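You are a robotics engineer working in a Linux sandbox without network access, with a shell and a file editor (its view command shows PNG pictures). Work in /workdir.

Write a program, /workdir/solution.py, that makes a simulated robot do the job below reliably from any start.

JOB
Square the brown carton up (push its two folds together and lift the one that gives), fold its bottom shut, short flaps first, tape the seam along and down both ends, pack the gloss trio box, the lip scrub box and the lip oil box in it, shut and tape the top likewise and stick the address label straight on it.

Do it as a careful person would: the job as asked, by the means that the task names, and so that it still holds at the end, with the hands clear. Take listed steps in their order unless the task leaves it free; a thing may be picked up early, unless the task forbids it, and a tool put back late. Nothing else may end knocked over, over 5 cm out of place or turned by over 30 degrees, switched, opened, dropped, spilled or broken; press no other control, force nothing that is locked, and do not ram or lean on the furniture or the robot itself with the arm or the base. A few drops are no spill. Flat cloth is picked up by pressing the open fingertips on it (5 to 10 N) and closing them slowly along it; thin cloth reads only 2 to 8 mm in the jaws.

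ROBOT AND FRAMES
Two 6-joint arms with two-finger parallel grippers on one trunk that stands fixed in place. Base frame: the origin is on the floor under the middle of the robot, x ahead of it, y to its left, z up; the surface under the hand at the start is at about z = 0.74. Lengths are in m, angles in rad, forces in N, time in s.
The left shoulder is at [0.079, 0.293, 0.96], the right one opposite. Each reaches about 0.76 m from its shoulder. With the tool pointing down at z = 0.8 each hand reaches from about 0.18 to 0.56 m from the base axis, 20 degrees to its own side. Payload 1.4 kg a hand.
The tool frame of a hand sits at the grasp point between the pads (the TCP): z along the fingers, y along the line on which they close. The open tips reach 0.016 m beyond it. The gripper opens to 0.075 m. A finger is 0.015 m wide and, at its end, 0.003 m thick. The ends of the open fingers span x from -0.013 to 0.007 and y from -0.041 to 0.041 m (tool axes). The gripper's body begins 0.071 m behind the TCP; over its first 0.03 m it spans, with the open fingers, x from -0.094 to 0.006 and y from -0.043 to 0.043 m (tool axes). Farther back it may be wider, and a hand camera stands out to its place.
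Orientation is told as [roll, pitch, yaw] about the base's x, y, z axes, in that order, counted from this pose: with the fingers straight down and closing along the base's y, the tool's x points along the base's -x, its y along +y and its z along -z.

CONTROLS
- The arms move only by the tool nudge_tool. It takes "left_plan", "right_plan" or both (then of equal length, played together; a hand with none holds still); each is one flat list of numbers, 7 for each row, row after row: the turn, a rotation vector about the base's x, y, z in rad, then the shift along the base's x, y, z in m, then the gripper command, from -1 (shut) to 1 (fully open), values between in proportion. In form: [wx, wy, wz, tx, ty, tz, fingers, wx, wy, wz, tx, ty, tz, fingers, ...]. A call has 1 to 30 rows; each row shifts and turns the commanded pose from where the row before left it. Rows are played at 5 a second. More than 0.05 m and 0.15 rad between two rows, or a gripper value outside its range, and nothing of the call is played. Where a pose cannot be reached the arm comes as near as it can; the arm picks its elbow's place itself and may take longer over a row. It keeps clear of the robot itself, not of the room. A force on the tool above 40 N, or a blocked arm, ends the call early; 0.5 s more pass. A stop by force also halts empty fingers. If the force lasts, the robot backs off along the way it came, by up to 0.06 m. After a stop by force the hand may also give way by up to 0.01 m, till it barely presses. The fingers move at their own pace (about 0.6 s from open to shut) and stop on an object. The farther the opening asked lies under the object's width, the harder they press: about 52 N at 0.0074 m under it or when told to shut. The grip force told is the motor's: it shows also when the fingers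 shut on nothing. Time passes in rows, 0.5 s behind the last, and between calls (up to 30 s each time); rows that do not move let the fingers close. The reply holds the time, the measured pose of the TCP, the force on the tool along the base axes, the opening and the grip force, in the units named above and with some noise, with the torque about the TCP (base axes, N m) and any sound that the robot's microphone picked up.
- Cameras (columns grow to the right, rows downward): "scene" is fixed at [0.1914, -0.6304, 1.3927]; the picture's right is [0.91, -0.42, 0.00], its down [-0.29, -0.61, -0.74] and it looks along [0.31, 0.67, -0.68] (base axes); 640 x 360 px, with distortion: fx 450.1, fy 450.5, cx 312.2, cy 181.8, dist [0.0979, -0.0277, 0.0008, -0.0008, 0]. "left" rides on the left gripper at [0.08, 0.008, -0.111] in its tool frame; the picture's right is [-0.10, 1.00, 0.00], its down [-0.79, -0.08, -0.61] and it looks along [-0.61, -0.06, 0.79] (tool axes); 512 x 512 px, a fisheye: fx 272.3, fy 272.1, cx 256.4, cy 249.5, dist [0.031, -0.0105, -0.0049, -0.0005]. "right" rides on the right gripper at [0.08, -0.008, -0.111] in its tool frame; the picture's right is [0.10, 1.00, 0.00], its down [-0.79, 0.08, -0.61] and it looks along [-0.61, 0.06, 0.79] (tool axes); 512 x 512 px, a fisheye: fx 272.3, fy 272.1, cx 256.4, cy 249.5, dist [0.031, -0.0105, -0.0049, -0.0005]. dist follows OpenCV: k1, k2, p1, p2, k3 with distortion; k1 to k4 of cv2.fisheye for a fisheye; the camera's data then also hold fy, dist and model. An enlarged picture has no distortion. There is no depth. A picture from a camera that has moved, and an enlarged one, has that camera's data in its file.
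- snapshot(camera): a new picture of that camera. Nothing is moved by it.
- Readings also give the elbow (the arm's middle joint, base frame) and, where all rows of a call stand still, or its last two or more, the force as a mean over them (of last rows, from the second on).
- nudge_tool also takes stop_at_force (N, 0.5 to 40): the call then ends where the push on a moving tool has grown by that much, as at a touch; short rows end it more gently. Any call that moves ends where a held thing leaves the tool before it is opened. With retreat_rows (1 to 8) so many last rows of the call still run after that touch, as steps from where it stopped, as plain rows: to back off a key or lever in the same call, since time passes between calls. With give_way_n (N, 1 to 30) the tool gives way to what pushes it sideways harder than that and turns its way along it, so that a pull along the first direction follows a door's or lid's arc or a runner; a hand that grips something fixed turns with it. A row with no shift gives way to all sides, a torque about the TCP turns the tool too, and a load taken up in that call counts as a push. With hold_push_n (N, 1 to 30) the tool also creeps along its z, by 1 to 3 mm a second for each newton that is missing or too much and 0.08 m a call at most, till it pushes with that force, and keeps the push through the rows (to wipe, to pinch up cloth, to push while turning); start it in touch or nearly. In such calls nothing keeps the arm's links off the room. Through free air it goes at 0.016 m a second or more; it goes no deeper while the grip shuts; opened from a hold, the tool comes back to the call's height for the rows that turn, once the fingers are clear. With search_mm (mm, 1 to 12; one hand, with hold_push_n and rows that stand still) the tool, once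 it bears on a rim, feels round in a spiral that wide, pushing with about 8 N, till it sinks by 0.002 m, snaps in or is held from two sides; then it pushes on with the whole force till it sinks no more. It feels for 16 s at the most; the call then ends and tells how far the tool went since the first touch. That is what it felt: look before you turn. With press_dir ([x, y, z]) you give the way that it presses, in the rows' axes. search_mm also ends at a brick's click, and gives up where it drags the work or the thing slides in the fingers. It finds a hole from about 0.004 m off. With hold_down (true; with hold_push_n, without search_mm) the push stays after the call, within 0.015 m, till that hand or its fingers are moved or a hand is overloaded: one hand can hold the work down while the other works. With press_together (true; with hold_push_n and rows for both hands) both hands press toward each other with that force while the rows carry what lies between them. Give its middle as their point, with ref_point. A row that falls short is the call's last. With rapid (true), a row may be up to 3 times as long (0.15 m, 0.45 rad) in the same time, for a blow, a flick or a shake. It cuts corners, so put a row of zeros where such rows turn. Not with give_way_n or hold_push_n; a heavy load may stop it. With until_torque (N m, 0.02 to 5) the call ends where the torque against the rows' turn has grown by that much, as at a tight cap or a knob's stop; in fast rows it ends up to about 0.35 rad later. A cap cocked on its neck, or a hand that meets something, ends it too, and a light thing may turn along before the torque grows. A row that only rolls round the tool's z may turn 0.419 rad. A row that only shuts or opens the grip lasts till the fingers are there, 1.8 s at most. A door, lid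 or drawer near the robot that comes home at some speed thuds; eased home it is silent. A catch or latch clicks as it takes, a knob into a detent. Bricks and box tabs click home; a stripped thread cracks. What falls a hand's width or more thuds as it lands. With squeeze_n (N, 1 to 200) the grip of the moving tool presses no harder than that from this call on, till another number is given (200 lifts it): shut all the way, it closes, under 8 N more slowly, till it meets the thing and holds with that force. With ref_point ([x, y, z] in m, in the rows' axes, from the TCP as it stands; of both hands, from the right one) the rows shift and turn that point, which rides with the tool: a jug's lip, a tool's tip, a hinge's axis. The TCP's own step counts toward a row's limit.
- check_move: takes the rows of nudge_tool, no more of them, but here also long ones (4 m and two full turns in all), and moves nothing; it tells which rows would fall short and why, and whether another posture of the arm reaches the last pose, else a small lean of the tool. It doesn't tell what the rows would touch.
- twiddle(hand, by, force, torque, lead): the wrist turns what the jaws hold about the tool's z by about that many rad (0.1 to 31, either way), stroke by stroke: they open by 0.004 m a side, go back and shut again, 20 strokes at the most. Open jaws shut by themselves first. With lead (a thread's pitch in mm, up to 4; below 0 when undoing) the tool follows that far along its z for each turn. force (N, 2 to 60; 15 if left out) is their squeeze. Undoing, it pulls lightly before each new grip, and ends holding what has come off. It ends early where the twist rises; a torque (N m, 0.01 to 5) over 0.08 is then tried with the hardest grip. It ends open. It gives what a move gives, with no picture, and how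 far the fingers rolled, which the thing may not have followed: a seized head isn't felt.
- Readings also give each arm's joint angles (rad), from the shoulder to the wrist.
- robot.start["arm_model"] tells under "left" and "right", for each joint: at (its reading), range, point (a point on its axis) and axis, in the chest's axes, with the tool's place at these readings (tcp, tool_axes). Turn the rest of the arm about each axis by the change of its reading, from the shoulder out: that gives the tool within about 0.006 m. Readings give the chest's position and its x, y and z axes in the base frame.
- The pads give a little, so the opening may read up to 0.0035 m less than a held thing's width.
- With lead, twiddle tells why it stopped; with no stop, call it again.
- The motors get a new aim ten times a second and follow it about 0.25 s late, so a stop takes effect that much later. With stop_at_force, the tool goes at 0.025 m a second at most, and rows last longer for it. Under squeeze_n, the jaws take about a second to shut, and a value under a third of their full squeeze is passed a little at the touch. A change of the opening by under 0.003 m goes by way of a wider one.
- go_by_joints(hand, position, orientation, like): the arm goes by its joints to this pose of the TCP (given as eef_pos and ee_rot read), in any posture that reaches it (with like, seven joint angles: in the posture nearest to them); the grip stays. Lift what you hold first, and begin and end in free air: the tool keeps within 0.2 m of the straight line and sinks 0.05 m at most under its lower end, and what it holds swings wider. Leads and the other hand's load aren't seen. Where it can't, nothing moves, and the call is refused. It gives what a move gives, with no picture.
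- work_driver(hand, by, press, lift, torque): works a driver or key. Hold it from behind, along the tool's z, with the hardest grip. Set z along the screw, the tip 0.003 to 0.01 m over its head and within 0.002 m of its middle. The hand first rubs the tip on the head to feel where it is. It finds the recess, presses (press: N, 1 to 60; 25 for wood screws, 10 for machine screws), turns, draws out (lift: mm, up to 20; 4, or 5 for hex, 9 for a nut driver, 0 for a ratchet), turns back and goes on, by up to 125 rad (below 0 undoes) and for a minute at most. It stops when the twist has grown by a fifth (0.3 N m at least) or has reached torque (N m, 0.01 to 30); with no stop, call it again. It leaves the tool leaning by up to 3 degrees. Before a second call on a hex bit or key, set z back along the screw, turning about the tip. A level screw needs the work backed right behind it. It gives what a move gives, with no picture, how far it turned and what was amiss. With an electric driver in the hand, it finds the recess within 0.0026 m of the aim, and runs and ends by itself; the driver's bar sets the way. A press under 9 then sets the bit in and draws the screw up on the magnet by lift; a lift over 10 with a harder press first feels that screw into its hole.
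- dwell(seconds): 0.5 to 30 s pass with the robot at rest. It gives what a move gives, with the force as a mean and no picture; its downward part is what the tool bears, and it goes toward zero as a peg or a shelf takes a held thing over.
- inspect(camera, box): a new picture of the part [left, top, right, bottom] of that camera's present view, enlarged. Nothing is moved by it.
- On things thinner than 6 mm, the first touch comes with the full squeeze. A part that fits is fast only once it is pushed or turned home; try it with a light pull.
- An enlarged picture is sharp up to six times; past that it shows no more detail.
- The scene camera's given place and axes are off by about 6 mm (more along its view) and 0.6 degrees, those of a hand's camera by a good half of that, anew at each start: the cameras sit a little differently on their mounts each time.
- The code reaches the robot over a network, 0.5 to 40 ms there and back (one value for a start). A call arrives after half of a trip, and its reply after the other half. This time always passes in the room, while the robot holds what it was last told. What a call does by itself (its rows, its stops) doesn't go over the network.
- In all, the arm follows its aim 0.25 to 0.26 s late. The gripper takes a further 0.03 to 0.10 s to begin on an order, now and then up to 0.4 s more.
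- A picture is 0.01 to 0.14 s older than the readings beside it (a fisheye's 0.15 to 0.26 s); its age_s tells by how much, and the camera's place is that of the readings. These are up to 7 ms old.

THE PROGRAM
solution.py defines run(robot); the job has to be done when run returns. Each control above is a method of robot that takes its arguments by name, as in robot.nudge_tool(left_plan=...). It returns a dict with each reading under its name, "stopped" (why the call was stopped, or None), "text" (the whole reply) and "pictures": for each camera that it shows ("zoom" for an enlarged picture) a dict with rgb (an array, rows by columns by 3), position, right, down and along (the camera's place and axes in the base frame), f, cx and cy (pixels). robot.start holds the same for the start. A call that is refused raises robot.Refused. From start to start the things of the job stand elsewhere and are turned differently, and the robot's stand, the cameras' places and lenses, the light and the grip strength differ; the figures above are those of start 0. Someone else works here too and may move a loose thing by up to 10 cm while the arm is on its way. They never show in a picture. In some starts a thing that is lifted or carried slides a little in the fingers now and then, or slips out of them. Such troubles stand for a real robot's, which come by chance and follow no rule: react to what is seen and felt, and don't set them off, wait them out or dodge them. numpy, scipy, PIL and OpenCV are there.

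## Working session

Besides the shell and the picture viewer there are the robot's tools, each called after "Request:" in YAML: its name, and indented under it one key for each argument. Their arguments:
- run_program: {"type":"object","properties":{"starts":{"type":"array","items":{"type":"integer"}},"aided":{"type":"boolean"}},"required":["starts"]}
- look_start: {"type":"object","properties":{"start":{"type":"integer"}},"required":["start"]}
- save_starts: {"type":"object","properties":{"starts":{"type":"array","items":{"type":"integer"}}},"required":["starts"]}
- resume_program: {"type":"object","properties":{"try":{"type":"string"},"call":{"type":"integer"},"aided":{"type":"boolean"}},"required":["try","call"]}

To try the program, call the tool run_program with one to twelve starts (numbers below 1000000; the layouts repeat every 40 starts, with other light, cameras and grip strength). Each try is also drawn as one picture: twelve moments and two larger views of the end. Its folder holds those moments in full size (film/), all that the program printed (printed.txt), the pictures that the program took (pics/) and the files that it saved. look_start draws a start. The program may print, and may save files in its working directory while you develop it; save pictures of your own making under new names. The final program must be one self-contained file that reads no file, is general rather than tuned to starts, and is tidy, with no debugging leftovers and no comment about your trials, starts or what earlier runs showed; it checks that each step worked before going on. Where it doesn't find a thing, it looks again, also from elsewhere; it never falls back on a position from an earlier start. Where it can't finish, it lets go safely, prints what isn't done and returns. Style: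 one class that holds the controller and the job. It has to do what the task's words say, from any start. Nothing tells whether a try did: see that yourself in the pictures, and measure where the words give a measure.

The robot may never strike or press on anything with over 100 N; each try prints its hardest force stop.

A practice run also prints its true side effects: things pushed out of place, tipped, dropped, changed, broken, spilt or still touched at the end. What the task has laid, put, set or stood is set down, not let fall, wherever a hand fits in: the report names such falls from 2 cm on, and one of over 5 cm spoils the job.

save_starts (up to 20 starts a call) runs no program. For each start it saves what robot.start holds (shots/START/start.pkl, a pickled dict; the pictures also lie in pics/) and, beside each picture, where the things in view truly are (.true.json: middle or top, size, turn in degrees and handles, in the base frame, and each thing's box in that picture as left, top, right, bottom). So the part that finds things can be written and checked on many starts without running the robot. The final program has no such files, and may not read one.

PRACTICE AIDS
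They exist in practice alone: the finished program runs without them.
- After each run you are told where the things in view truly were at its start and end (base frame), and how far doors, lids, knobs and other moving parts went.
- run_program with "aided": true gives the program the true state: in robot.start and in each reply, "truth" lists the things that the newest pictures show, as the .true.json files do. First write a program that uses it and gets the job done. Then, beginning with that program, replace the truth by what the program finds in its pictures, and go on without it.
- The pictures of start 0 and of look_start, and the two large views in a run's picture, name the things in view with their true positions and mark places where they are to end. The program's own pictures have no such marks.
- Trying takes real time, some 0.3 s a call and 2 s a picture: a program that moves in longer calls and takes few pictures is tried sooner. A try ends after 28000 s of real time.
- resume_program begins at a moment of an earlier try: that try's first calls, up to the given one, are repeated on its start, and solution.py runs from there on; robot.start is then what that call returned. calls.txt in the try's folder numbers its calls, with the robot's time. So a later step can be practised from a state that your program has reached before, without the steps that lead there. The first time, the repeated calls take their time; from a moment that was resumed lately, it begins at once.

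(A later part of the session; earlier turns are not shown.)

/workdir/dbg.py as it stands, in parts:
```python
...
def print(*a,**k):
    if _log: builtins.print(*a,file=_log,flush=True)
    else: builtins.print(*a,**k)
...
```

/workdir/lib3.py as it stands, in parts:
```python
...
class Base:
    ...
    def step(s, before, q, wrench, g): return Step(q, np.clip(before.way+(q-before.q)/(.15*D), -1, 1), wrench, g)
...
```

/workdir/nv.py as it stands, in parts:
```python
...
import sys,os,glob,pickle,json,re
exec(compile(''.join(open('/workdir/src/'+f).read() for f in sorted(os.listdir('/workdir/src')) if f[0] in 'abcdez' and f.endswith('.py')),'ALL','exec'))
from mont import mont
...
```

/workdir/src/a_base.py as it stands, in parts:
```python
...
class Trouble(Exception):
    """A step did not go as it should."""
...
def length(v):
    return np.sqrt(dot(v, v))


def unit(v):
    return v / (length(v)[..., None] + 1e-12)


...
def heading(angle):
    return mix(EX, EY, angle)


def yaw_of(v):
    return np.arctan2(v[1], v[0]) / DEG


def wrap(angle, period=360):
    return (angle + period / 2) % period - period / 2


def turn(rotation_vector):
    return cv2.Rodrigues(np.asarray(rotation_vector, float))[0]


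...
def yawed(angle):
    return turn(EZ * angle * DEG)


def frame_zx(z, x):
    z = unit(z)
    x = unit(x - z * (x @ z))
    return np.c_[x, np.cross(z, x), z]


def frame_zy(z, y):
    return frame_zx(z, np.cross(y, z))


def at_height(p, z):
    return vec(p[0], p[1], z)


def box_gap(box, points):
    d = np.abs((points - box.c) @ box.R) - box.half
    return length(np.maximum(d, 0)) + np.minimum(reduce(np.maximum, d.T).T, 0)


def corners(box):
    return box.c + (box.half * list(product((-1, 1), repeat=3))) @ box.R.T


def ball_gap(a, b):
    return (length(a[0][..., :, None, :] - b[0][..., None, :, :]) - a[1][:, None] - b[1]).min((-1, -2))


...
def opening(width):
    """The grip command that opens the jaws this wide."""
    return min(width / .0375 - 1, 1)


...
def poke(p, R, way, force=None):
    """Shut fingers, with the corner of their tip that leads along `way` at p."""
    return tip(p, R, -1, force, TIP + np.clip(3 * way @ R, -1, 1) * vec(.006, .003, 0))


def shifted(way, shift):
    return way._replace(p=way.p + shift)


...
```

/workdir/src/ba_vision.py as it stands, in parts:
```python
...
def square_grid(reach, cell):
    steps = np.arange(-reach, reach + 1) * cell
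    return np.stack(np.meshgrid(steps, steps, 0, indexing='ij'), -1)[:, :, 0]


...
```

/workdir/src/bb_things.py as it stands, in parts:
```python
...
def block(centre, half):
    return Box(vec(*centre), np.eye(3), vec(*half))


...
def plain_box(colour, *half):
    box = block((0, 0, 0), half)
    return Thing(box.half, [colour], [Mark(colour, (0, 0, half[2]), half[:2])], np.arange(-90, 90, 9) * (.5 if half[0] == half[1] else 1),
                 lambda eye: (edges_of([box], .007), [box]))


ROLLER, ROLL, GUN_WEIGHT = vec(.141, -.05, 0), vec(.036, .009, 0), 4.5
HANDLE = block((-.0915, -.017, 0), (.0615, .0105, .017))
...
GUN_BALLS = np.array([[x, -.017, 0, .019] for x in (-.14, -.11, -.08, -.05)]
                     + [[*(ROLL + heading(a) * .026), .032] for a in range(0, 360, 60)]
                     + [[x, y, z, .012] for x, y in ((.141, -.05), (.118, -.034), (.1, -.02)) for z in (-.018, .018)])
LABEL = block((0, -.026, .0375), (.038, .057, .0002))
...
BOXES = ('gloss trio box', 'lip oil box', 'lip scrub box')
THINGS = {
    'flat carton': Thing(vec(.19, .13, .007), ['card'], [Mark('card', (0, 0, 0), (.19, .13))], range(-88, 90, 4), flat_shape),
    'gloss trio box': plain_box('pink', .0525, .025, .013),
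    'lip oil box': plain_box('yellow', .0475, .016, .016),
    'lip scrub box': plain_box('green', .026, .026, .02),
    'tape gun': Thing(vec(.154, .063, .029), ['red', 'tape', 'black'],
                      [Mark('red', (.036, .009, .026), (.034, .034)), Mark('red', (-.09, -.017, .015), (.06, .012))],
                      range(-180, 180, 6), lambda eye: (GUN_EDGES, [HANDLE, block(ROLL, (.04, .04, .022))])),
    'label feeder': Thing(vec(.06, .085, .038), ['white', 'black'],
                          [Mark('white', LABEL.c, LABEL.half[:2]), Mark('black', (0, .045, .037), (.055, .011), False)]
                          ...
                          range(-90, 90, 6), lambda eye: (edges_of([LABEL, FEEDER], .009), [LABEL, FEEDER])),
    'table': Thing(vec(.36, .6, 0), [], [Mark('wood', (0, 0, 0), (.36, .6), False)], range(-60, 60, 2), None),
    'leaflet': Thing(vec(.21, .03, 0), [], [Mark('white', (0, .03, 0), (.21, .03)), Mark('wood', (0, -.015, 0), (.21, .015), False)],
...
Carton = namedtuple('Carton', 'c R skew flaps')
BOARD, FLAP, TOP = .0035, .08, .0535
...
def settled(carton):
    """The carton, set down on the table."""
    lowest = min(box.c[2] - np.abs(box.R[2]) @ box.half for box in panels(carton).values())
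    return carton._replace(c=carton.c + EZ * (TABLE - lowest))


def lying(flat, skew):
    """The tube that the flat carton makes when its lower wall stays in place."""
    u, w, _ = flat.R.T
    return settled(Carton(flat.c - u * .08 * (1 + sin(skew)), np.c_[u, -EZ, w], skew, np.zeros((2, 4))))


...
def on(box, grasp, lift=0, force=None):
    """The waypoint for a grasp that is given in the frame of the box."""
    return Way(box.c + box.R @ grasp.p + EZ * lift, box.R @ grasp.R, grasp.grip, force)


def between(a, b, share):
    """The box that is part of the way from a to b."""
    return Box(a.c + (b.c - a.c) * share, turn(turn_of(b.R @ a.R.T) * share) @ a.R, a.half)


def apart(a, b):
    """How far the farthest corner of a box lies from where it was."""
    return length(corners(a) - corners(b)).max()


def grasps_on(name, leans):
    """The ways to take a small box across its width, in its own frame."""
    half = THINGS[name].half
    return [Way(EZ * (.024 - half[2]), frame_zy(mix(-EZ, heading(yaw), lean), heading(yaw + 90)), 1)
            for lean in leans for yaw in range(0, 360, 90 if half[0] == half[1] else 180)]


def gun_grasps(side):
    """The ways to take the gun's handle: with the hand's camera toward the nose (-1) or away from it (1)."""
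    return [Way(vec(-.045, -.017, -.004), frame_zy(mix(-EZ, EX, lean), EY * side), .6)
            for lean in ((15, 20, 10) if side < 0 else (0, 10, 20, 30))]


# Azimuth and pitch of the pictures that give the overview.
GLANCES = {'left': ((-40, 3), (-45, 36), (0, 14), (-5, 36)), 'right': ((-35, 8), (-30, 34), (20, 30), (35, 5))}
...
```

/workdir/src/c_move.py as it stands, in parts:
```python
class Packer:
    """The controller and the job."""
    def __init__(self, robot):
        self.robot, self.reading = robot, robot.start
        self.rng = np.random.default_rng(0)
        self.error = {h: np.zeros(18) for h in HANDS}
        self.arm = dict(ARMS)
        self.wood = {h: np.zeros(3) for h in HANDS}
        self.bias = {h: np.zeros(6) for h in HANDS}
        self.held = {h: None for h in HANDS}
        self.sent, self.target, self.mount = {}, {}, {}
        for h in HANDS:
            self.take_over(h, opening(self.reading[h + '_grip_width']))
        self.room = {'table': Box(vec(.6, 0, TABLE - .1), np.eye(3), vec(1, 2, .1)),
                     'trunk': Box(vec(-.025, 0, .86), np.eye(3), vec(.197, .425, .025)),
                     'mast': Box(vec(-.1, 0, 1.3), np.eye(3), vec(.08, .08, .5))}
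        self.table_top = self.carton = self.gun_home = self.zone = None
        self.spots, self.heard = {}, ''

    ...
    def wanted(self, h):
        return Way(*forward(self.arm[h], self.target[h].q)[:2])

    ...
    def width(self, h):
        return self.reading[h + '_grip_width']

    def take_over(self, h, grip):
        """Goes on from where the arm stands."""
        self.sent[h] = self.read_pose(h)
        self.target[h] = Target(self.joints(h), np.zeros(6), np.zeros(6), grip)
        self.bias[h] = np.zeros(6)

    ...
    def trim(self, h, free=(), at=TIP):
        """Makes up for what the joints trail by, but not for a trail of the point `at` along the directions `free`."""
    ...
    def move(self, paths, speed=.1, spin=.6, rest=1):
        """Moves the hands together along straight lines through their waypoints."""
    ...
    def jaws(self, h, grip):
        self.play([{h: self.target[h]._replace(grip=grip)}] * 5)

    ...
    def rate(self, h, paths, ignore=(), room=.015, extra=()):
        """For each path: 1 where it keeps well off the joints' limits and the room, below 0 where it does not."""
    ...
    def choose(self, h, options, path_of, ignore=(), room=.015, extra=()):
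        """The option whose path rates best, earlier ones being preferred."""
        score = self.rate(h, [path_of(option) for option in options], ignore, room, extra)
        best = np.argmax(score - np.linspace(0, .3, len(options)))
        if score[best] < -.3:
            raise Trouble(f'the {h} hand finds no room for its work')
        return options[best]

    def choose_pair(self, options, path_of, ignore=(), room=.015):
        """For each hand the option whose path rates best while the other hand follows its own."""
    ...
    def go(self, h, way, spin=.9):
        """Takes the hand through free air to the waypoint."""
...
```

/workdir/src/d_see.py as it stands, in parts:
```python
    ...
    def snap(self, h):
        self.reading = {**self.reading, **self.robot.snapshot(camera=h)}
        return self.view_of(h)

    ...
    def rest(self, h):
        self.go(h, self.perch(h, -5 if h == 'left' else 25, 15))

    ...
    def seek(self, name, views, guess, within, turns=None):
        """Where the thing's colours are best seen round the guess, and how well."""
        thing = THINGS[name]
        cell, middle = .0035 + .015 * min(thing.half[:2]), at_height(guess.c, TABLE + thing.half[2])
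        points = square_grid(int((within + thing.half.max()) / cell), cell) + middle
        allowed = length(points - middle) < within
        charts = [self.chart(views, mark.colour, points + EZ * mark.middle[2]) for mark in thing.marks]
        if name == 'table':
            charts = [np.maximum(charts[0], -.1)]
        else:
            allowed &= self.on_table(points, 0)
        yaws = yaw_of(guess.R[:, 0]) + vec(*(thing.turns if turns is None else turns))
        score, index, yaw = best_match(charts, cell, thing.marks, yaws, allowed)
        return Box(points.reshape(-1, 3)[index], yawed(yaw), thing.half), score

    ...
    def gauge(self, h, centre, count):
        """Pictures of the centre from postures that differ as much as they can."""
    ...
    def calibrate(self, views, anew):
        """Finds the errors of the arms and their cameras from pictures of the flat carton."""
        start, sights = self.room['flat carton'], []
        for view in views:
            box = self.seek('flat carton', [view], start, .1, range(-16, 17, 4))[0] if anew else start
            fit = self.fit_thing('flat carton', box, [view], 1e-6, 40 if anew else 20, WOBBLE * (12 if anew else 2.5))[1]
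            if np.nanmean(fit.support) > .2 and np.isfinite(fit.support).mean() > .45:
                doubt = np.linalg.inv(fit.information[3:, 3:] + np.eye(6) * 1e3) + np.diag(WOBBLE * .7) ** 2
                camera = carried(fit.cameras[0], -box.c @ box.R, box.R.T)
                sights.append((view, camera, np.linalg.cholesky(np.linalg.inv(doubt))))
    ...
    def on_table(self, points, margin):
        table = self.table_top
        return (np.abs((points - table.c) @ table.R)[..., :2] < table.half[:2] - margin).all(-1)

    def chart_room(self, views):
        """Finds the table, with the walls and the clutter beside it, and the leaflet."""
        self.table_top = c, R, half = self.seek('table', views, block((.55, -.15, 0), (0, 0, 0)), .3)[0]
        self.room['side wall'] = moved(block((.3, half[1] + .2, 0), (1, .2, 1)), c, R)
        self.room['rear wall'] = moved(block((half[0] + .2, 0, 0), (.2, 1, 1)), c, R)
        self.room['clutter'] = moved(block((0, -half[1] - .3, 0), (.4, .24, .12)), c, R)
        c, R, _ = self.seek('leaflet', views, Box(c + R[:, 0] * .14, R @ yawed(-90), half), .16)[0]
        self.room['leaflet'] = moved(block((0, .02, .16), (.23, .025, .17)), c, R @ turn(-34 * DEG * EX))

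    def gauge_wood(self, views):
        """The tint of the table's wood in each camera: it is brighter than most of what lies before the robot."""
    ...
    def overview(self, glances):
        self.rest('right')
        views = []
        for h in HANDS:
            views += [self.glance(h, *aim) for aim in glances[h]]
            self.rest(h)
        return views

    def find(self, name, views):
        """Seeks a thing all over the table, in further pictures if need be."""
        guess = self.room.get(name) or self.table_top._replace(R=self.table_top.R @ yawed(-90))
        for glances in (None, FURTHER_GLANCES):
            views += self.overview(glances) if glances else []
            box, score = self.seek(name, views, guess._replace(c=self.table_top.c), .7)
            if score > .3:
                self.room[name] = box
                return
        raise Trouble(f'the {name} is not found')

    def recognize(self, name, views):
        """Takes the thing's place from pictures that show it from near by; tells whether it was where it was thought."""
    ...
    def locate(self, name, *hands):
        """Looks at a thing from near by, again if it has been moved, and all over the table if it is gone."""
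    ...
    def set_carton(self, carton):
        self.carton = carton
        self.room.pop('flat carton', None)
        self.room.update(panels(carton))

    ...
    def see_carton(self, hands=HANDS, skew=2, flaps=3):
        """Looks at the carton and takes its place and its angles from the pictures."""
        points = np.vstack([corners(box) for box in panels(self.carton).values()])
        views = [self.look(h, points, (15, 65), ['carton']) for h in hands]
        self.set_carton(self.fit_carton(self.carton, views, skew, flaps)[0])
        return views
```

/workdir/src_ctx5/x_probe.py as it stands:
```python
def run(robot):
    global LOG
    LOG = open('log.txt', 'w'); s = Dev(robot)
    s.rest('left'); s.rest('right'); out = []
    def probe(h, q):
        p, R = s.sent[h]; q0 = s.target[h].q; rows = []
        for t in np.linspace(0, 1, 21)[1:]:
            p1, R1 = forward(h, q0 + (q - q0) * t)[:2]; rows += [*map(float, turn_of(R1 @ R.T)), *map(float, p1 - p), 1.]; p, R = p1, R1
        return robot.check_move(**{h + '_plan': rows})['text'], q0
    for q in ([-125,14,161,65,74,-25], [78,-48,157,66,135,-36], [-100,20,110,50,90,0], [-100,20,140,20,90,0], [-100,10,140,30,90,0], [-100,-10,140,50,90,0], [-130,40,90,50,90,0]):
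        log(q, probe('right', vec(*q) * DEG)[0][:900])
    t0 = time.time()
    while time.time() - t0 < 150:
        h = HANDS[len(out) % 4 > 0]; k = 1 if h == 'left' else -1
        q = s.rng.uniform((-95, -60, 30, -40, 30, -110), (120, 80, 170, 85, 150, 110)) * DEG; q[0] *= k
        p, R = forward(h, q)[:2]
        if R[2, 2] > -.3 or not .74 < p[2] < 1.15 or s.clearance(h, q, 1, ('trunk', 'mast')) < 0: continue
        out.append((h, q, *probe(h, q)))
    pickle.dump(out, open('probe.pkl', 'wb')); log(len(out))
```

```bash
cd /workdir; python3 - <<'E'
def sub(f,a,b):
    s=open('src/'+f).read(); assert a in s,(f,a); open('src/'+f,'w').write(s.replace(a,b,1))
sub('d_see.py',"""        cell, middle = .0035 + .015 * min(thing.half[:2]), at_height(guess.c, TABLE + thing.half[2])
        points = square_grid(int((within + thing.half.max()) / cell), cell) + middle
        allowed = length(points - middle) < within
""","""        cell = .0035 + .015 * min(thing.half[:2])
        points = square_grid(int((within + thing.half.max()) / cell), cell) + guess.c
        allowed = length(points - guess.c) < within
""")
sub('d_see.py',"block((.55, -.15, 0), (0, 0, 0))","block((.55, -.15, TABLE), (0, 0, 0))")
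sub('d_see.py',"""        guess = self.room.get(name) or self.table_top._replace(R=self.table_top.R @ yawed(-90))
""","""        R = self.room[name].R if name in self.room else self.table_top.R @ yawed(-90)
        guess = Box(self.table_top.c + EZ * THINGS[name].half[2], R, THINGS[name].half)
""")
sub('d_see.py',"guess._replace(c=self.table_top.c)","guess")
sub('bb_things.py',"""    'table': Thing""","""    'label': plain_box('white', .057, .038, .0002),
    'table': Thing""")
sub('bb_things.py',"""def grasps_on""","""def finger_on(h, box, hold, lift=0, force=None):
    \"\"\"Shut fingers on a point of the box, leaning away from their arm's root and rolled as the hold tells.\"\"\"
    point, lean, roll = hold
    p = box.c + box.R @ point
    out = unit(at_height(p - ARMS[h].root, 0))
    return poke(p + EZ * lift, frame_zx(mix(-EZ, out, lean), -out) @ yawed(roll), -EZ, force)


def holds_at(points):
    return [(point, lean, roll) for point in points for lean in (10, 25, 38, 48) for roll in (0, 45, -45, 90, -90)]


def balls_of(name):
    \"\"\"The balls that cover a thing that is carried, in its own frame.\"\"\"
    return GUN_BALLS if name == 'tape gun' else np.c_[corners(block((0, 0, 0), THINGS[name].half - .008)), [.008] * 8]


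def grasps_on""")
sub('bb_things.py',"""# Azimuth and pitch""","""# Balls that cover the flat carton, and these with the room that squaring it up takes.
FLAT_BALLS = np.array([[x, y, 0, .06] for x in np.linspace(-.15, .15, 5) for y in (-.09, 0, .09)])
SQUARING_BALLS = np.vstack([FLAT_BALLS, [[-.22, y, 0, .07] for y in (-.07, .07)], [[.2, 0, 0, .07]]])
# The yaws of the carton for its short flaps and the packing, and for its long flaps and the taping.
ACROSS, ASLANT = -90, -30
# Where each box lies in the carton: across it, and over its floor.
STOWAGE = {'gloss trio box': (.021, 0), 'lip oil box': (-.031, 0), 'lip scrub box': (.021, .026)}
# Azimuth and pitch""")
E
cat > src/e_job.py <<'E'

    # ------------------------------------------------------------ handling things

    def free_spot(self, wish, needs, margin, ignore=(), avoid=None, reach=1):
        """The place nearest to the wish, within the left arm's reach, where the balls `needs` find room on the table."""
        spots = at_height(wish, TABLE + .03) + square_grid(25, .01).reshape(-1, 3)
        centres, radii = spots[:, None] + needs[:, :3], needs[:, 3]
        gaps = [(box_gap(box, centres) - radii).min(1) for name, box in self.room.items()
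                if not name.startswith(('table', *ignore))]
        gaps += [ball_gap((centres, radii), avoid)] if avoid else []
        lack = np.maximum(-np.min(gaps, 0), 0) + np.maximum(length((spots - ARMS['left'].root)[:, :2]) - reach, 0)
        return spots[np.argmin(length((spots - wish)[:, :2]) + 10 * lack + ~self.on_table(spots, margin))]

    def ease_of(self, h, name, grasps):
        box = self.room[name]
        return self.rate(h, [[on(box, grasp, .07), on(box, grasp)] for grasp in grasps], (name,)).max()

    def pick(self, h, name, grasps):
        """Takes the thing by the best of the grasps and lifts it."""
        for _ in range(4):
            box = self.room[name]
            grasp = self.choose(h, grasps, lambda grasp: [on(box, grasp, .07), on(box, grasp)], (name,))
            self.go(h, on(box, grasp, .07))
            moved_by = self.recognize(name, [self.snap(h)])
            if moved_by is None:
                self.locate(name, h)
            elif moved_by < .025:
                break
        else:
            raise Trouble(f'the {name} is not where it was seen')
        box = self.room[name]
        self.trim(h)
        self.move({h: on(box, grasp, .035)})
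        self.trim(h)
        self.move({h: on(box, grasp)}, .05)
        self.jaws(h, -1)
        if abs(self.width(h) + .002 - 2 * (HANDLE if name == 'tape gun' else box).half[1]) > .007:
            raise Trouble(f'the {name} is not in the jaws')
        self.hold(h, name, grasp)
        del self.room[name]
        self.move({h: on(box, self.held[h].grasp, .06)}, .05)

    def hold(self, h, name, grasp):
        balls = balls_of(name)
        self.held[h] = Load(name, grasp._replace(grip=-1), np.c_[(balls[:, :3] - grasp.p) @ grasp.R, balls[:, 3]],
                            GUN_WEIGHT if name == 'tape gun' else .6)

    def set_down(self, h, goal):
        """Lowers what is held from just over its place till it bears, and opens the jaws a little."""
        name, grasp, _, weight = self.held[h]
        self.trim(h)
        self.move({h: on(goal, grasp, .02)}, .06)
        self.trim(h)
        if self.width(h) < .01:
            raise Trouble(f'the {name} has slipped out of the jaws')
        self.move({h: on(goal, grasp, 0, -EZ * (weight + 2))}, .03, rest=2)
        self.held[h], self.room[name] = None, goal
        self.target[h] = self.target[h]._replace(wrench=np.zeros(6))
        self.jaws(h, -1)
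        self.jaws(h, opening(self.width(h) + (.03 if name == 'tape gun' else .016)))

    def put(self, h, goal):
        self.go(h, on(goal, self.held[h].grasp, .06), .6)
        self.set_down(h, goal)
        self.move({h: shifted(self.wanted(h), EZ * .07)})

    def slide(self, name, goal, holds, force):
        """Presses fingertips on the thing and draws it to the goal."""
        box = self.room[name]
        for h in holds:
            self.go(h, finger_on(h, box, holds[h], .035))
            self.trim(h)
        self.move({h: [finger_on(h, box, holds[h]), finger_on(h, box, holds[h], 0, -EZ * force)] for h in holds}, .04)
        for share in np.linspace(0, 1, int(apart(box, goal) / .05) + 2)[1:]:
            self.move({h: finger_on(h, between(box, goal, share), holds[h], 0, -EZ * force) for h in holds}, .06)
            for h in holds:
                self.trim(h, [EZ])
        self.move({h: [finger_on(h, goal, holds[h]), finger_on(h, goal, holds[h], .04)] for h in holds})
        self.room[name] = goal

    def rake(self, name):
        """Draws a box that lies too far off toward the left arm."""
        box = self.room[name]
        ways = heading(yaw_of(ARMS['left'].root - box.c) + vec(0, 15, -15, 30, -30, 45, -45, 60, -60)[:, None])
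        swept = corners(box) + ways[:, None, None] * np.linspace(.03, .1, 5)[:, None, None]
        gaps = [box_gap(solid, swept).min((1, 2)) for other, solid in self.room.items() if other not in (name, 'table')]
        way = ways[np.argmax(np.minimum(np.min(gaps, 0), .02) - np.arange(len(ways)) * .0008)]
        goal = box._replace(c=box.c + way * .09)
        point = -way @ box.R
        point = point * .55 / np.abs(point / box.half).max() + EZ * box.half[2]
        hold = self.choose('left', holds_at([point]), lambda hold: [
            finger_on('left', box, hold, .035), finger_on('left', box, hold), finger_on('left', goal, hold)], (name,))
        self.slide(name, goal, {'left': hold}, 3.5)

    def park(self, name):
        """Sees to it that a box lies out of the carton's way, where it can be taken from straight above."""
        for _ in range(6):
            box = self.locate(name, 'left')
            in_the_way = (box_gap(box, self.zone[0]) - self.zone[1]).min() < -.005
            if not in_the_way and self.ease_of('left', name, grasps_on(name, UPRIGHT)) > .5:
                return
            if self.ease_of('left', name, grasps_on(name, LEANING)) < .25:
                self.rake(name)
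                continue
            spot = self.free_spot(vec(.3, .3, 0), np.array([[0, 0, 0, .075]]), .06, (name,), self.zone, .43)
            self.pick('left', name, grasps_on(name, LEANING))
            grasp, azimuth = self.held['left'].grasp, yaw_of(spot - ARMS['left'].root)
            goals = [Box(at_height(spot, box.c[2]), yawed(azimuth + yaw + flip), box.half)
                     for yaw in (0, 20, -20, 45, -45, 70, -70) for flip in range(0, 360, 90 if name == BOXES[2] else 180)]
            self.put('left', self.choose('left', goals, lambda goal: [on(goal, grasp, .06), on(goal, grasp, .02)]))
        raise Trouble(f'the {name} cannot be put out of the way')

    # ------------------------------------------------------------ getting ready

    def survey(self):
        """Finds the table and the things on it, and gauges the arms."""
        self.room['unseen'] = block((.6, 0, TABLE), (.45, 1, .1))
        views = self.overview(GLANCES)
        self.gauge_wood(views)
        self.chart_room(views)
        self.find('flat carton', views)
        gauges = [view for h in HANDS for view in self.gauge(h, self.room['flat carton'].c, 8)]
        self.calibrate(gauges, True)
        self.calibrate(views + gauges, False)
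        self.chart_room(views)
        for name in (*BOXES, 'label feeder', 'tape gun'):
            self.find(name, views)
        del self.room['unseen']
        self.gun_home = self.locate('tape gun', 'right')
        self.rest('right')
        self.locate('label feeder', 'left')

    def make_room(self):
        """Chooses the places for the work and takes the boxes out of them."""
        loose, flat, feeder = (*BOXES, 'flat carton'), self.room['flat carton'], self.room['label feeder']
        way_to_label = feeder.c - feeder.R[:, 1] * vec(.1, .15, .2)[:, None], np.zeros(3)
        squaring = np.c_[SQUARING_BALLS[:, :3] @ yawed(ACROSS).T, SQUARING_BALLS[:, 3]]
        self.spots = {'flat': self.free_spot(vec(.41, -.14, 0), squaring, .11, loose),
                      ASLANT: self.free_spot(vec(.42, -.06, 0), np.array([[0, 0, 0, .19]]), .13, loose, way_to_label),
                      ACROSS: self.free_spot(vec(.38, -.02, 0), np.array([[0, 0, 0, .17]]), .095, loose, None, .455)}
        goal = Box(at_height(self.spots['flat'], flat.c[2]), yawed(ACROSS), flat.half)
        sweep = [between(flat, goal, share) for share in (.2, .4, .6, .8)]
        zone = np.vstack([squaring + np.r_[goal.c, 0], np.r_[self.spots[ASLANT], .19], np.r_[self.spots[ACROSS], .17],
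                          np.r_[self.spots[ASLANT] + heading(ASLANT + 90) * .15, .09]]
                         + [np.c_[box.c + FLAT_BALLS[:, :3] @ box.R.T, FLAT_BALLS[:, 3]] for box in sweep])
        self.zone = zone[:, :3], zone[:, 3]
        for name in sorted(BOXES, key=lambda name: length(self.room[name].c - ARMS['left'].root)):
            self.park(name)

    def lay_flat(self):
        """Slides the flat carton to its place, with a fold toward each hand."""
        for _ in range(4):
            flat = self.locate('flat carton', *HANDS)
            goal = Box(at_height(self.spots['flat'], flat.c[2]), yawed(ACROSS), flat.half)
            if apart(flat, goal) < .035:
                return
            options = {h: holds_at([vec(k * x, y, .002) for x in (.16, .11, .06, -.06) for y in (0, -.09, .09)])
                       for h, k in zip(HANDS, (-1, 1))}
            places = [between(flat, goal, share) for share in (0, .5, 1)]
            holds = self.choose_pair(options, lambda h, hold: [finger_on(h, flat, hold, .035)]
                                     + [finger_on(h, box, hold) for box in places], ('flat carton',))
            self.slide('flat carton', goal, holds, 5)
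        raise Trouble('the flat carton does not come to its place')

    # ------------------------------------------------------------ the carton

    def square(self):
        """Pushes the folds together, lifts the right one and holds the tube over-folded till it has set square."""
        if self.carton is None:
            self.lay_flat()
            self.set_carton(lying(self.room['flat carton'], -88))
        u, _, w = self.carton.R.T
        start = self.carton.skew + 90
        base = at_height(self.carton.c + u * .08 * sin(self.carton.skew), TABLE) - w * .01
        level = {h: 0 for h in HANDS}

        def left(lean, out=0, lift=0, force=None):
            p = base - u * (.113 + out) + EZ * (lift + level['left'])
            return tip(p, turn(-w * lean * DEG) @ frame_zx(-EZ, -w), -1, force)

        def right(angle, lean, out=0, lift=0, force=None):
            p = base + u * (.114 + out) + mix(u, EZ, angle) * .16 + EZ * (lift + level['right'] - .003)
            return tip(p, turn(w * lean * DEG) @ frame_zx(-EZ, u), -1, force)

        left_lean, right_lean = np.interp(start, (22, 93), (25, 42)), np.interp(start, (0, 75), (20, 0))
        flat = start < 8
        start = 0 if flat else start
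        self.go('left', left(left_lean, .015, .04))
        self.go('right', right(start, right_lean, .018, .04))
        for h in HANDS:
            self.trim(h)
        self.move({'left': left(left_lean, .011, 0, -EZ * 2.5), 'right': right(start, right_lean, .015, 0, -EZ * 2.5 * flat)}, .04, rest=2)
        for h in HANDS if flat else ():
            level[h] = -self.lag(h)[2] + (.0005 if h == 'right' else 0)
        for push, angle, left_lean, right_lean in ((0, 0, 25, 20), (15, 0, 25, 20), (15, 22, 25, 15), (22, 22, 25, 15),
                                                   (9, 45, 30, 10), (6, 75, 35, 0), (5, 93, 42, 0)):
            if angle >= min(start, 93):
                force = push * unit(u * .22 + mix(u, EZ, angle) * .16)
                self.move({'left': left(left_lean, 0 if push else .011, 0, force - EZ * 3),
                           'right': right(angle, right_lean, 0 if push else .015, 0 if push else .002, -force)}, .08, .4)
        force = 9 * mix(u, EZ, 70)
        self.move({'left': left(42, 0, 0, force - EZ * 3), 'right': right(97, 0, 0, 0, -force)}, .08)
        self.move({'left': [left(42, .077, .07), left(30, .12, .19)]})
        self.move({'right': [right(angle, 0, 0, 0, -7 * mix(u, EZ, steep)) for angle, steep in ((118, 75), (135, 80))]}, .06)
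        self.wait(7)
        self.move({'right': [right(118, 0, 0, 0, -2 * mix(u, EZ, 75)), right(100, 0, .005), right(80, 0, .015),
                             right(80, 0, .03, .045)]}, .08)
        self.set_carton(lying(Box(base + w * .01 + u * .08, np.c_[u, w, EZ], None), 0))
        self.see_carton(skew=10)
        if abs(self.carton.skew) > 7:
            raise Trouble('the carton does not stay square')

    def roll(self, axis, half, spot, yaw):
        """Takes the carton between both hands and gives it a quarter turn about the axis, from left to right."""
        before = self.carton
        swing = wrap(yaw - yaw_of(axis))
        after = settled(before._replace(c=spot, R=yawed(swing) @ turn(-axis * np.pi / 2) @ before.R))

        def way(h, grasp, angle, out=0, lift=0, push=0):
            lean, flip, pitch = grasp
            inward = yawed(swing * angle / 90) @ axis * (1 if h == 'left' else -1)
            ahead = mix(np.cross(EZ, yawed(swing * angle / 90) @ axis), -EZ, pitch + angle)
            height = (before.c[2] - TABLE) * cos(angle) + (after.c[2] - TABLE) * sin(angle)
            middle = at_height(before.c + (after.c - before.c) * angle / 90, TABLE + height + lift)
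            return tip(middle - inward * (half + .002 + out), frame_zx(mix(inward, ahead, lean), -ahead * flip), .2, push * inward)

        def path(h, grasp):
            return ([way(h, grasp, 0, .04, .02), way(h, grasp, 0, .012), way(h, grasp, 0), way(h, grasp, 0, push=6)]
                    + [way(h, grasp, angle, 0, .015, 6) for angle in range(0, 91, 15)]
                    + [way(h, grasp, 90, 0, -.003, 6), way(h, grasp, 90), way(h, grasp, 90, .035)])

        grasps = list(product((40, 47, 33, 54), (1, -1), (25, 15, 35, 5, 45, 55)))
        grasps = self.choose_pair({h: grasps for h in HANDS}, path, ('carton',))
        paths = {h: path(h, grasps[h]) for h in HANDS}
        for h in HANDS:
            self.go(h, paths[h][0])
        for first, last, speed in ((1, 2, .1), (2, 4, .04), (4, 11, .1), (11, 12, .04), (12, 14, .06)):
            self.move({h: paths[h][first:last] for h in HANDS}, speed, .5)
        self.set_carton(after)

    def face_up(self):
        """Takes the end of the carton that is now on top as its upper end, and its long axis as pointing to the right."""
        c, R, skew, flaps = self.carton
        if R[2, 2] < 0:
            R, skew, flaps = R * vec(1, -1, -1), -skew, flaps[::-1, [0, 1, 3, 2]]
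        if R[:, 0] @ heading(-60) < 0:
            R, flaps = R * vec(-1, -1, 1), flaps[:, [1, 0, 3, 2]]
        self.set_carton(Carton(c, R, skew, flaps))

    def stand_up(self):
        self.roll(self.carton.R[:, 0], .1135, self.spots[ACROSS], ACROSS)
        self.face_up()
        self.see_carton()

    def tip_over(self):
        """Gives the carton a quarter turn about the axis through its long walls."""
        axis = self.carton.R[:, 1]
        self.roll(-axis * np.sign(axis[1]), .0835, self.spots[ASLANT], ASLANT - 90)
        if abs(self.carton.R[2, 2]) > .5:
            self.face_up()
        self.see_carton()

    def place_carton(self, yaw):
        """Leads the carton by one of its upright long flaps to the place for that yaw."""
        for _ in range(3):
            start = Box(self.carton.c, self.carton.R, vec(.11, .08, 0))
            goal = Box(at_height(self.spots[yaw], start.c[2]), yawed(yaw), start.half)
            if apart(start, goal) < .025:
                return
            grasps = []
            for lean, side, flip in product((0, -15, 15, -30, 30, -45, 45), (1, -1), (1, -1)):
                flap = mix(EZ, -EY * side, self.carton.flaps[0, 2 + (side < 0)])
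                grasps.append(Way(vec(0, .0815 * side, .05) + flap * .062,
                                  frame_zy(mix(-flap, EX, lean), np.cross(flap, EX) * flip), 0))
            grasp = self.choose('left', grasps, lambda grasp: [on(start, grasp, .04), on(start, grasp), on(goal, grasp),
                                                               on(goal, grasp, .04)], ('carton',))
            self.go('left', on(start, grasp, .04))
            self.trim('left')
            self.move({'left': on(start, grasp)}, .06)
            self.jaws('left', -1)
            pinch = grasp._replace(grip=-1)
            self.move({'left': [on(between(start, goal, share), pinch, .005) for share in (0, .5, 1)]}, .08, .4)
            self.trim('left', [EZ])
            self.move({'left': on(goal, pinch)})
            self.jaws('left', 0)
            self.move({'left': on(goal, grasp, .05)})
            self.set_carton(self.carton._replace(c=goal.c, R=goal.R))
            self.see_carton()
        raise Trouble('the carton does not come to its place')

    def flap_way(self, kind, h, R, angle, out=0, force=None, radius=.06):
        """Shut fingers on the outside of the upper flap on that hand's side; a radius below 0 is on its wall."""
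        inward, face = self.flap_axes(kind, h, angle)
        half, height = (.11, .0465) if kind == 'short' else (.08, .05)
        hinge = self.carton.c + EZ * height - inward * half
        return poke(hinge + mix(EZ, inward, angle) * radius - face * (BOARD + out), R, face, force)

    def flap_axes(self, kind, h, angle):
        """The way into the carton from that flap's wall, and the way in which the flap folds at that angle."""
        inward = (self.carton.R[:, 0] if kind == 'short' else -self.carton.R[:, 1]) * (1 if h == 'left' else -1)
        return inward, mix(inward, -EZ, angle)

    def set_flaps(self, kind, angle):
        flaps = self.carton.flaps.copy()
        flaps[0, slice(0, 2) if kind == 'short' else slice(2, 4)] = angle
        self.set_carton(self.carton._replace(flaps=flaps))

    def fold_pair(self, kind, usual):
        """Folds two flaps down one after the other, while the other hand backs the opposite wall."""
        def push(h, R, *where):
            return self.flap_way(kind, h, R, *where)

        def back(h, R, out=0, force=None):
            return push(h, R, 0, out, force, -.02)

        def path(h, R):
            work, wait = [push(h, R, 0, .025), push(h, R, 0), push(h, R, 90)], [back(h, R, .025)] + [back(h, R, .005)] * 2
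            return work + wait if h == 'right' else wait + work

        options = {}
        for h in HANDS:
            inward = self.flap_axes(kind, h, 0)[0]
            options[h] = fan(inward * .9 - EZ, np.cross(EZ, inward), (10, 20), (0, 180, 30, -30, 150, 210))
        Rs = self.choose_pair(options, path, ('carton upper ' + kind,))
        self.go('right', push('right', Rs['right'], 0, .025))
        self.go('left', back('left', Rs['left'], .025))
        for h in HANDS:
            self.trim(h)
        for h, other in (('right', 'left'), ('left', 'right')):
            R, size = Rs[h], usual
            self.move({h: push(h, R, 0), other: back(other, Rs[other])}, .06)
            for angle in (10, 25, 45, 65, 80, 90):
                inward, face = self.flap_axes(kind, h, angle)
                force = size * (face - mix(EZ, inward, angle) * .4 * cos(angle))
                self.move({h: push(h, R, angle, 0, force), other: back(other, Rs[other], 0, -inward * (force @ inward))}, .05)
                size = np.clip(size + 150 * self.lag(h) @ face, usual * .5, usual * 1.6)
            if self.lag(h) @ face > .02:
                raise Trouble(f'a {kind} flap does not go down')
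            self.wait(4)
            self.move({h: [push(h, R, 65, 0, size * .3 * self.flap_axes(kind, h, 65)[1]), push(h, R, 40, .005),
                           push(h, R, 15, .02, None, .07), push(h, R, 0, .025)],
                       other: [back(other, Rs[other])] * 3 + [back(other, Rs[other], .025)]}, .08)
            if h == 'right':
                self.move({h: back(h, R, .025), other: push(other, Rs[other], 0, .025)})
        self.set_flaps(kind, 50)

    def sink_short_flaps(self):
        """Presses both short flaps far into the carton, so that they spring back no farther than level."""
        def push(h, option, angle, out=0, force=None):
            way = self.flap_way('short', h, option[0], angle, out, force, .062)
            return shifted(way, self.carton.R[:, 1] * option[1])

        options, sizes = {}, {h: 6 for h in HANDS}
        for h in HANDS:
            inward = self.flap_axes('short', h, 0)[0]
            options[h] = list(product(fan(mix(-EZ, inward, 22) + self.carton.R[:, 1] * .1, -inward, (10,)), (0, -.035)))
        chosen = self.choose_pair(options, lambda h, option: [push(h, option, angle) for angle in (20, 90, 115, 140)],
                                  ('carton upper short',), .01)
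        for h in HANDS:
            self.go(h, push(h, chosen[h], 30, .02))
            self.trim(h)
        for angle in (45, 60, 75, 90, 105, 120, 130, 142):
            faces = {h: self.flap_axes('short', h, angle)[1] for h in HANDS}
            share = min((angle - 45) / 40, 1)
            self.move({h: push(h, chosen[h], angle, 0, share * sizes[h] * faces[h]) for h in HANDS}, .04)
            for h in HANDS:
                sizes[h] = np.clip(sizes[h] + 200 * share * self.lag(h) @ faces[h], 3, 12)
        self.wait(10)
        self.move({h: [push(h, chosen[h], 115, 0, 2.4 * self.flap_axes('short', h, 115)[1]), push(h, chosen[h], 85),
                       push(h, chosen[h], 50, .02), push(h, chosen[h], 20, .03)] for h in HANDS}, .07)
        self.set_flaps('short', 90)

    def fold_short_flaps(self):
        self.place_carton(ACROSS)
        if self.carton.flaps[0, :2].min() < 35:
            self.fold_pair('short', 6)
        self.sink_short_flaps()
        self.see_carton(flaps=(10, 10, 3, 3))
        if self.carton.flaps[0, :2].min() < 78:
            raise Trouble('the short flaps do not stay down')

    def fold_long_flaps(self):
        if self.carton.flaps[0, 2:].max() < 20:
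            self.place_carton(ASLANT)
        self.fold_pair('long', 9)
        self.see_carton(flaps=(3, 3, 10, 10))
        if self.carton.flaps[0, 2:].min() < 38:
            raise Trouble('the long flaps spring back too far')

    # ------------------------------------------------------------ taping

    def shift_gun(self, goal):
        self.pick('right', 'tape gun', gun_grasps(1))
        self.put('right', goal)
        return self.locate('tape gun', 'right')

    def take_gun(self):
        """Takes the gun as it is held for taping, first turning it on the table if that grasp is out of reach."""
        gun, root = self.locate('tape gun', 'right'), ARMS['right'].root
        if self.ease_of('right', 'tape gun', gun_grasps(-1)) < .3:
            azimuth = yaw_of(gun.c - root) - 6
            R = yawed(azimuth + 78)
            wish = root + heading(azimuth) * min(length((gun.c - root)[:2]), .41) + R[:, 0] * .045
            spot = self.free_spot(wish, np.c_[GUN_BALLS[:, :3] @ R.T, GUN_BALLS[:, 3] + .03], .07, ('tape gun',))
            gun = self.shift_gun(Box(at_height(spot, gun.c[2]), R, gun.half))
        self.pick('right', 'tape gun', gun_grasps(-1))
        self.spots['tape gun'] = gun

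    def put_gun_back(self):
        gun = self.locate('tape gun', 'right')
        for _ in range(3):
            if apart(gun, self.gun_home) < .03:
                return self.rest('right')
            gun = self.shift_gun(self.gun_home)
        raise Trouble('the tape gun does not come back to its place')

    def gun_way(self, along, over, pitch, force=None):
        """The roller that far along the seam from its middle and over the carton's top, the gun's nose pitched down."""
        ahead, grasp = -self.carton.R[:, 0], self.held['right'].grasp
        nose, up = -mix(ahead, EZ, pitch), mix(EZ, -ahead, pitch)
        return tip(self.carton.c + ahead * along + EZ * (TOP + over), np.c_[nose, up, np.cross(nose, up)] @ grasp.R, -1,
                   force, (ROLLER - grasp.p) @ grasp.R)

    def beside_gun(self, options, way_of, places):
        """The option for the left hand that leaves most room for the gun at these places."""
        return self.choose_pair({'left': options, 'right': [None]}, lambda h, option: [
            way_of(option) if h == 'left' else self.gun_way(*place) for place in places], ('carton upper',))['left']

    def hold_long_flaps(self):
        """Presses both long flaps shut with the open left hand, near the seam's far end."""
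        u, f, _ = self.carton.R.T
        p = self.carton.c + EZ * TOP - u * .06
        R = self.beside_gun([frame_zy(mix(-EZ, u, lean), f * k) for lean in (40, 35, 45, 30) for k in (1, -1)],
                            lambda R: tip(p + EZ * .004, R, .3), [(-.07, .012, 75), (-.02, .012, 78)])
        self.go('left', tip(p + EZ * .075, R, 1))
        self.trim('left')
        hold = tip(p + EZ * .004, R, .3, -EZ * 16)
        self.move({'left': [tip(p + EZ * .045, R, 1), tip(p + EZ * .025, R, .6, -EZ * 10), hold]}, .03)
        if self.lag('left')[2] < -.014:
            raise Trouble('the long flaps do not go down')
        self.set_flaps('long', 90)
        return hold

    def hold_beside_seam(self):
        """Takes the left hand off the seam's far end and sets it beside the part that is taped."""
        u, f, _ = self.carton.R.T
        self.move({'left': [self.wanted('left'), shifted(self.wanted('left'), (EZ - u) * .03)]}, .05)
        p = self.carton.c + EZ * TOP + f * .06 + u * .03
        R = self.beside_gun(fan(u * .5 - f * .5 - EZ, f), lambda R: poke(p, R, -EZ),
                            [(-.02, .012, 78), (.03, .012, 62), (.07, .012, 47), (.113, .012, 40), (.125, -.05, 50)])
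        self.go('left', poke(p + EZ * .03, R, -EZ))
        self.trim('left')
        hold = poke(p, R, -EZ, -EZ * 12)
        self.move({'left': [poke(p, R, -EZ), hold]}, .04)
        return hold

    def roll_on(self, hold, along, over, pitch, push=None, pull=0):
        """One step with the gun, pushing against the carton and pulling on the tape; tells where the roller has got to."""
        ahead = -self.carton.R[:, 0]
        force = np.zeros(3) + pull + (0 if push is None else push)
        way = self.gun_way(along, over, pitch, force)
        self.move({'right': way, 'left': hold._replace(force=hold.force - ahead * (force @ ahead))}, .04, .3)
        if self.width('right') < .01:
            raise Trouble('the tape gun has slipped out of the jaws')
        lag = self.lag('right', way.at)
        self.trim('right', [] if push is None else [unit(push)], way.at)
        return along - lag @ ahead, over - lag[2]

    def lay_tape(self):
        """Rolls the tape up one end, along the seam and down the other end, and cuts it."""
        ahead, hold = -self.carton.R[:, 0], self.hold_long_flaps()
        for along in (-.165, -.15, -.138):
            self.roll_on(hold, along, -.045, 72)
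        wall = self.roll_on(hold, -.1255, -.045, 72, ahead * 5)[0]
        for over in (-.035, -.025, -.015, -.005):
            self.roll_on(hold, wall, over, 72, ahead * 4, EZ * 2)
        self.roll_on(hold, wall, .01, 72, ahead, EZ * 2)
        self.roll_on(hold, wall + .004, .02, 72, None, EZ + ahead)
        self.roll_on(hold, wall + .015, .018, 72, None, ahead * 1.5)
        for along, pitch in ((-.1, 75), (-.085, 75), (-.065, 76), (-.043, 78), (-.02, 78)):
            self.roll_on(hold, along + wall + .1255, .012, pitch, -EZ * 5, ahead * 2)
        hold = self.hold_beside_seam()
        for along, pitch in ((.005, 71), (.03, 62), (.05, 54), (.07, 47), (.09, 42)):
            along, top = self.roll_on(hold, along + wall + .1255, .012, pitch, -EZ * 5, ahead * 1.5)
        for aim in along + .006 * np.arange(1, 12):
            along, over = self.roll_on(hold, aim, top, 40, -EZ * 3.5, ahead * 1.5)
            if over < top - .009:
                break
        else:
            raise Trouble("the seam's far end is not found")
        self.heard = ''
        for depth in (.024, .036, .048, .06):
            along, over = self.roll_on(hold, along, min(top - depth, over), 40, -ahead * 4, -EZ)
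        for pitch in (48, 56, 64, 72):
            if 'snap' not in self.heard:
                along, over = self.roll_on(hold, along, top - .06, pitch, -ahead * 3, -EZ)
        if 'snap' not in self.heard:
            raise Trouble('the tape is not cut')
        self.bias['right'] = np.zeros(6)
        self.move({'right': [self.gun_way(along + .035, top - .055, 48), self.gun_way(along + .035, .05, 55)]}, .08)
        self.move({'left': [self.wanted('left'), shifted(self.wanted('left'), EZ * .04)]})

    def tape(self):
        self.rest('left')
        self.take_gun()
        self.go('right', self.gun_way(-.18, -.03, 72), .6)
        self.trim('right')
        self.snap('right')
        self.lay_tape()
        self.rest('left')
        self.put('right', self.spots['tape gun'])
        self.see_carton()

    # ------------------------------------------------------------ packing and labelling

    def pack(self, name):
        """Lays a box in the carton."""
        self.place_carton(ACROSS)
        self.rest('right')
        self.park(name)
        self.pick('left', name, grasps_on(name, UPRIGHT))
        grasp, (across, over), half = self.held['left'].grasp, STOWAGE[name], THINGS[name].half
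        out = unit(at_height(self.carton.c - ARMS['left'].root, 0))

        def goal_of(option):
            lean, along, yaw = option
            c = self.carton.c + self.carton.R @ vec(along, across, over + half[2] - .0465)
            return Box(c, self.carton.R @ yawed(yaw), half)

        def path(option):
            ways = [on(goal_of(option), grasp, lift) for lift in (.2 - over, .15 - over, .11 - over, .04)]
            return [way._replace(R=turn(np.cross(out, EZ) * option[0] * share * DEG) @ way.R)
                    for way, share in zip(ways, (1, .6, .25, 0))]

        option = self.choose('left', list(product((0, 10, 20, 30), (0, .012, -.012), range(0, 360, 90 if name == BOXES[2] else 180))),
                             path, BOXES, .01)
        ways = path(option)
        self.go('left', ways[0], .6)
        self.trim('left')
        self.move({'left': ways[1:]}, .08)
        self.set_down('left', goal_of(option))
        self.move({'left': [way._replace(grip=None) for way in ways[::-1]]})
        self.snap('left')

    def label(self):
        """Takes the label off its feeder by the free end, lays it on the carton's top and presses it down."""
        self.rest('right')
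        feeder = self.locate('label feeder', 'left')

        def pinch(R, back, lift=0, grip=-.3):
            return tip(feeder.c + feeder.R @ (LABEL.c - EY * (.043 + back)) + EZ * lift, feeder.R @ R, grip)

        def lay(R, angle, lift=0):
            edge = place.c + place.R[:, 0] * .057
            return tip(edge + mix(-place.R[:, 0], EZ, angle) * .1 + EZ * lift, place.R @ yawed(-90) @ R, -1)

        place = Box(self.carton.c + self.carton.R @ vec(0, .032, TOP), self.carton.R, THINGS['label'].half)
        R = self.choose('left', [frame_zy(mix(EY, -EZ, pitch), EZ * k) for pitch in (27, 22, 33) for k in (1, -1)],
                        lambda R: [pinch(R, .04), pinch(R, 0), pinch(R, 0, .09), lay(R, 42, .05), lay(R, 5)],
                        ('label feeder', 'carton upper'))
        self.go('left', pinch(R, .04))
        self.trim('left')
        self.snap('left')
        self.move({'left': pinch(R, .022)}, .04)
        self.trim('left')
        self.move({'left': pinch(R, 0)}, .03)
        self.jaws('left', -1)
        self.move({'left': [pinch(R, -back, lift, -1) for back, lift in ((.003, .02), (.01, .05), (.02, .09), (0, .15))]}, .04)
        self.snap('left')
        self.move({'left': lay(R, 42, .06)}, .08, .4)
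        self.trim('left')
        for angle, lift in ((42, .015), (36, 0), (20, 0), (5, 0)):
            self.move({'left': lay(R, angle, lift)}, .03)
            self.trim('left', [] if lift else [EZ])
        u, f, _ = place.R.T
        Q = self.choose('right', fan(f * .5 - u * .3 - EZ, f), lambda Q: [
            poke(place.c + u * along + EZ * lift, Q, -EZ) for along, lift in ((.01, .04), (.01, 0), (.04, 0))], ('carton upper',))

        def dab(along, across):
            p = place.c + u * along + f * across
            return [poke(p + EZ * .02, Q, -EZ), poke(p, Q, -EZ), poke(p, Q, -EZ, -EZ * 6)]

        self.go('right', shifted(dab(.01, 0)[0], EZ * .02))
        self.trim('right')
        self.move({'right': dab(.01, 0)}, .04)
        self.jaws('left', -.7)
        self.move({'left': [shifted(self.wanted('left'), shift) for shift in (-u * .03, EZ * .04 - u * .06)]}, .03)
        self.rest('left')
        last = dab(.01, 0)
        for spot in ((.042, .02), (.042, -.02), (-.012, -.02), (-.012, .02), (-.043, .02), (-.043, -.02)):
            self.move({'right': last[1::-1] + dab(*spot)}, .06, rest=2)
            last = dab(*spot)
        self.move({'right': last[1::-1] + [shifted(last[0], EZ * .03)]})
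        self.see_carton()

    # ------------------------------------------------------------ the job

    def steps(self):
        def shut(end):
            return [(f"fold the {end}'s short flaps", self.fold_short_flaps), (f"fold the {end}'s long flaps", self.fold_long_flaps),
                    (f'tape the {end}', self.tape)]

        return [('find the things', self.survey), ('make room', self.make_room), ('square the carton up', self.square),
                ('stand the carton bottom up', self.stand_up), *shut('bottom'),
                ('tip the carton on its end', self.tip_over), ('stand the carton on its bottom', self.tip_over),
                *[(f'pack the {name}', lambda name=name: self.pack(name)) for name in BOXES], *shut('top'),
                ('put the tape gun back', self.put_gun_back), ('stick the label on', self.label)]

    def withdraw(self):
        for h in HANDS:
            self.rest(h)

    def attempt(self, name, step):
        for _ in range(1):
            try:
                step()
                return True
            except Trouble as trouble:
                print(f'Trying to {name}: {trouble}.')
        return False

    def work(self):
        steps = self.steps()
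        while steps and self.attempt(*steps[0]):
            steps.pop(0)
        self.withdraw()
        if steps:
            print('Not done:', '; '.join(name for name, _ in steps))


def run(robot):
    Packer(robot).work()
E
cat >> src/bb_things.py <<'E'
E
python3 - <<'E'
def sub(f,a,b):
    s=open('/workdir/src/'+f).read(); assert a in s,(f,a); open('/workdir/src/'+f,'w').write(s.replace(a,b,1))
sub('bb_things.py',"# Where each box lies","# The leans of the hand that packs a box, and of the hand that only moves it.\nUPRIGHT = (0, 6, -6)\nLEANING = UPRIGHT + (15, -15, 25, -25, 35, -35, 45, -45)\n# Where each box lies")
sub('c_move.py',"        self.sent, self.target, self.mount = {}, {}, {}\n        for h in HANDS:\n            self.take_over(h, opening(self.reading[h + '_grip_width']))\n","        self.sent, self.target, self.mount = {}, {}, {}\n        for h in HANDS:\n            self.take_over(h, opening(self.reading[h + '_grip_width']))\n")
E
mkdir -p old; mv src/x_probe.py src/x_survey.py old/; grep -n "arm_model\|\.yaws" src/*.py
```

```text
(no output)
```

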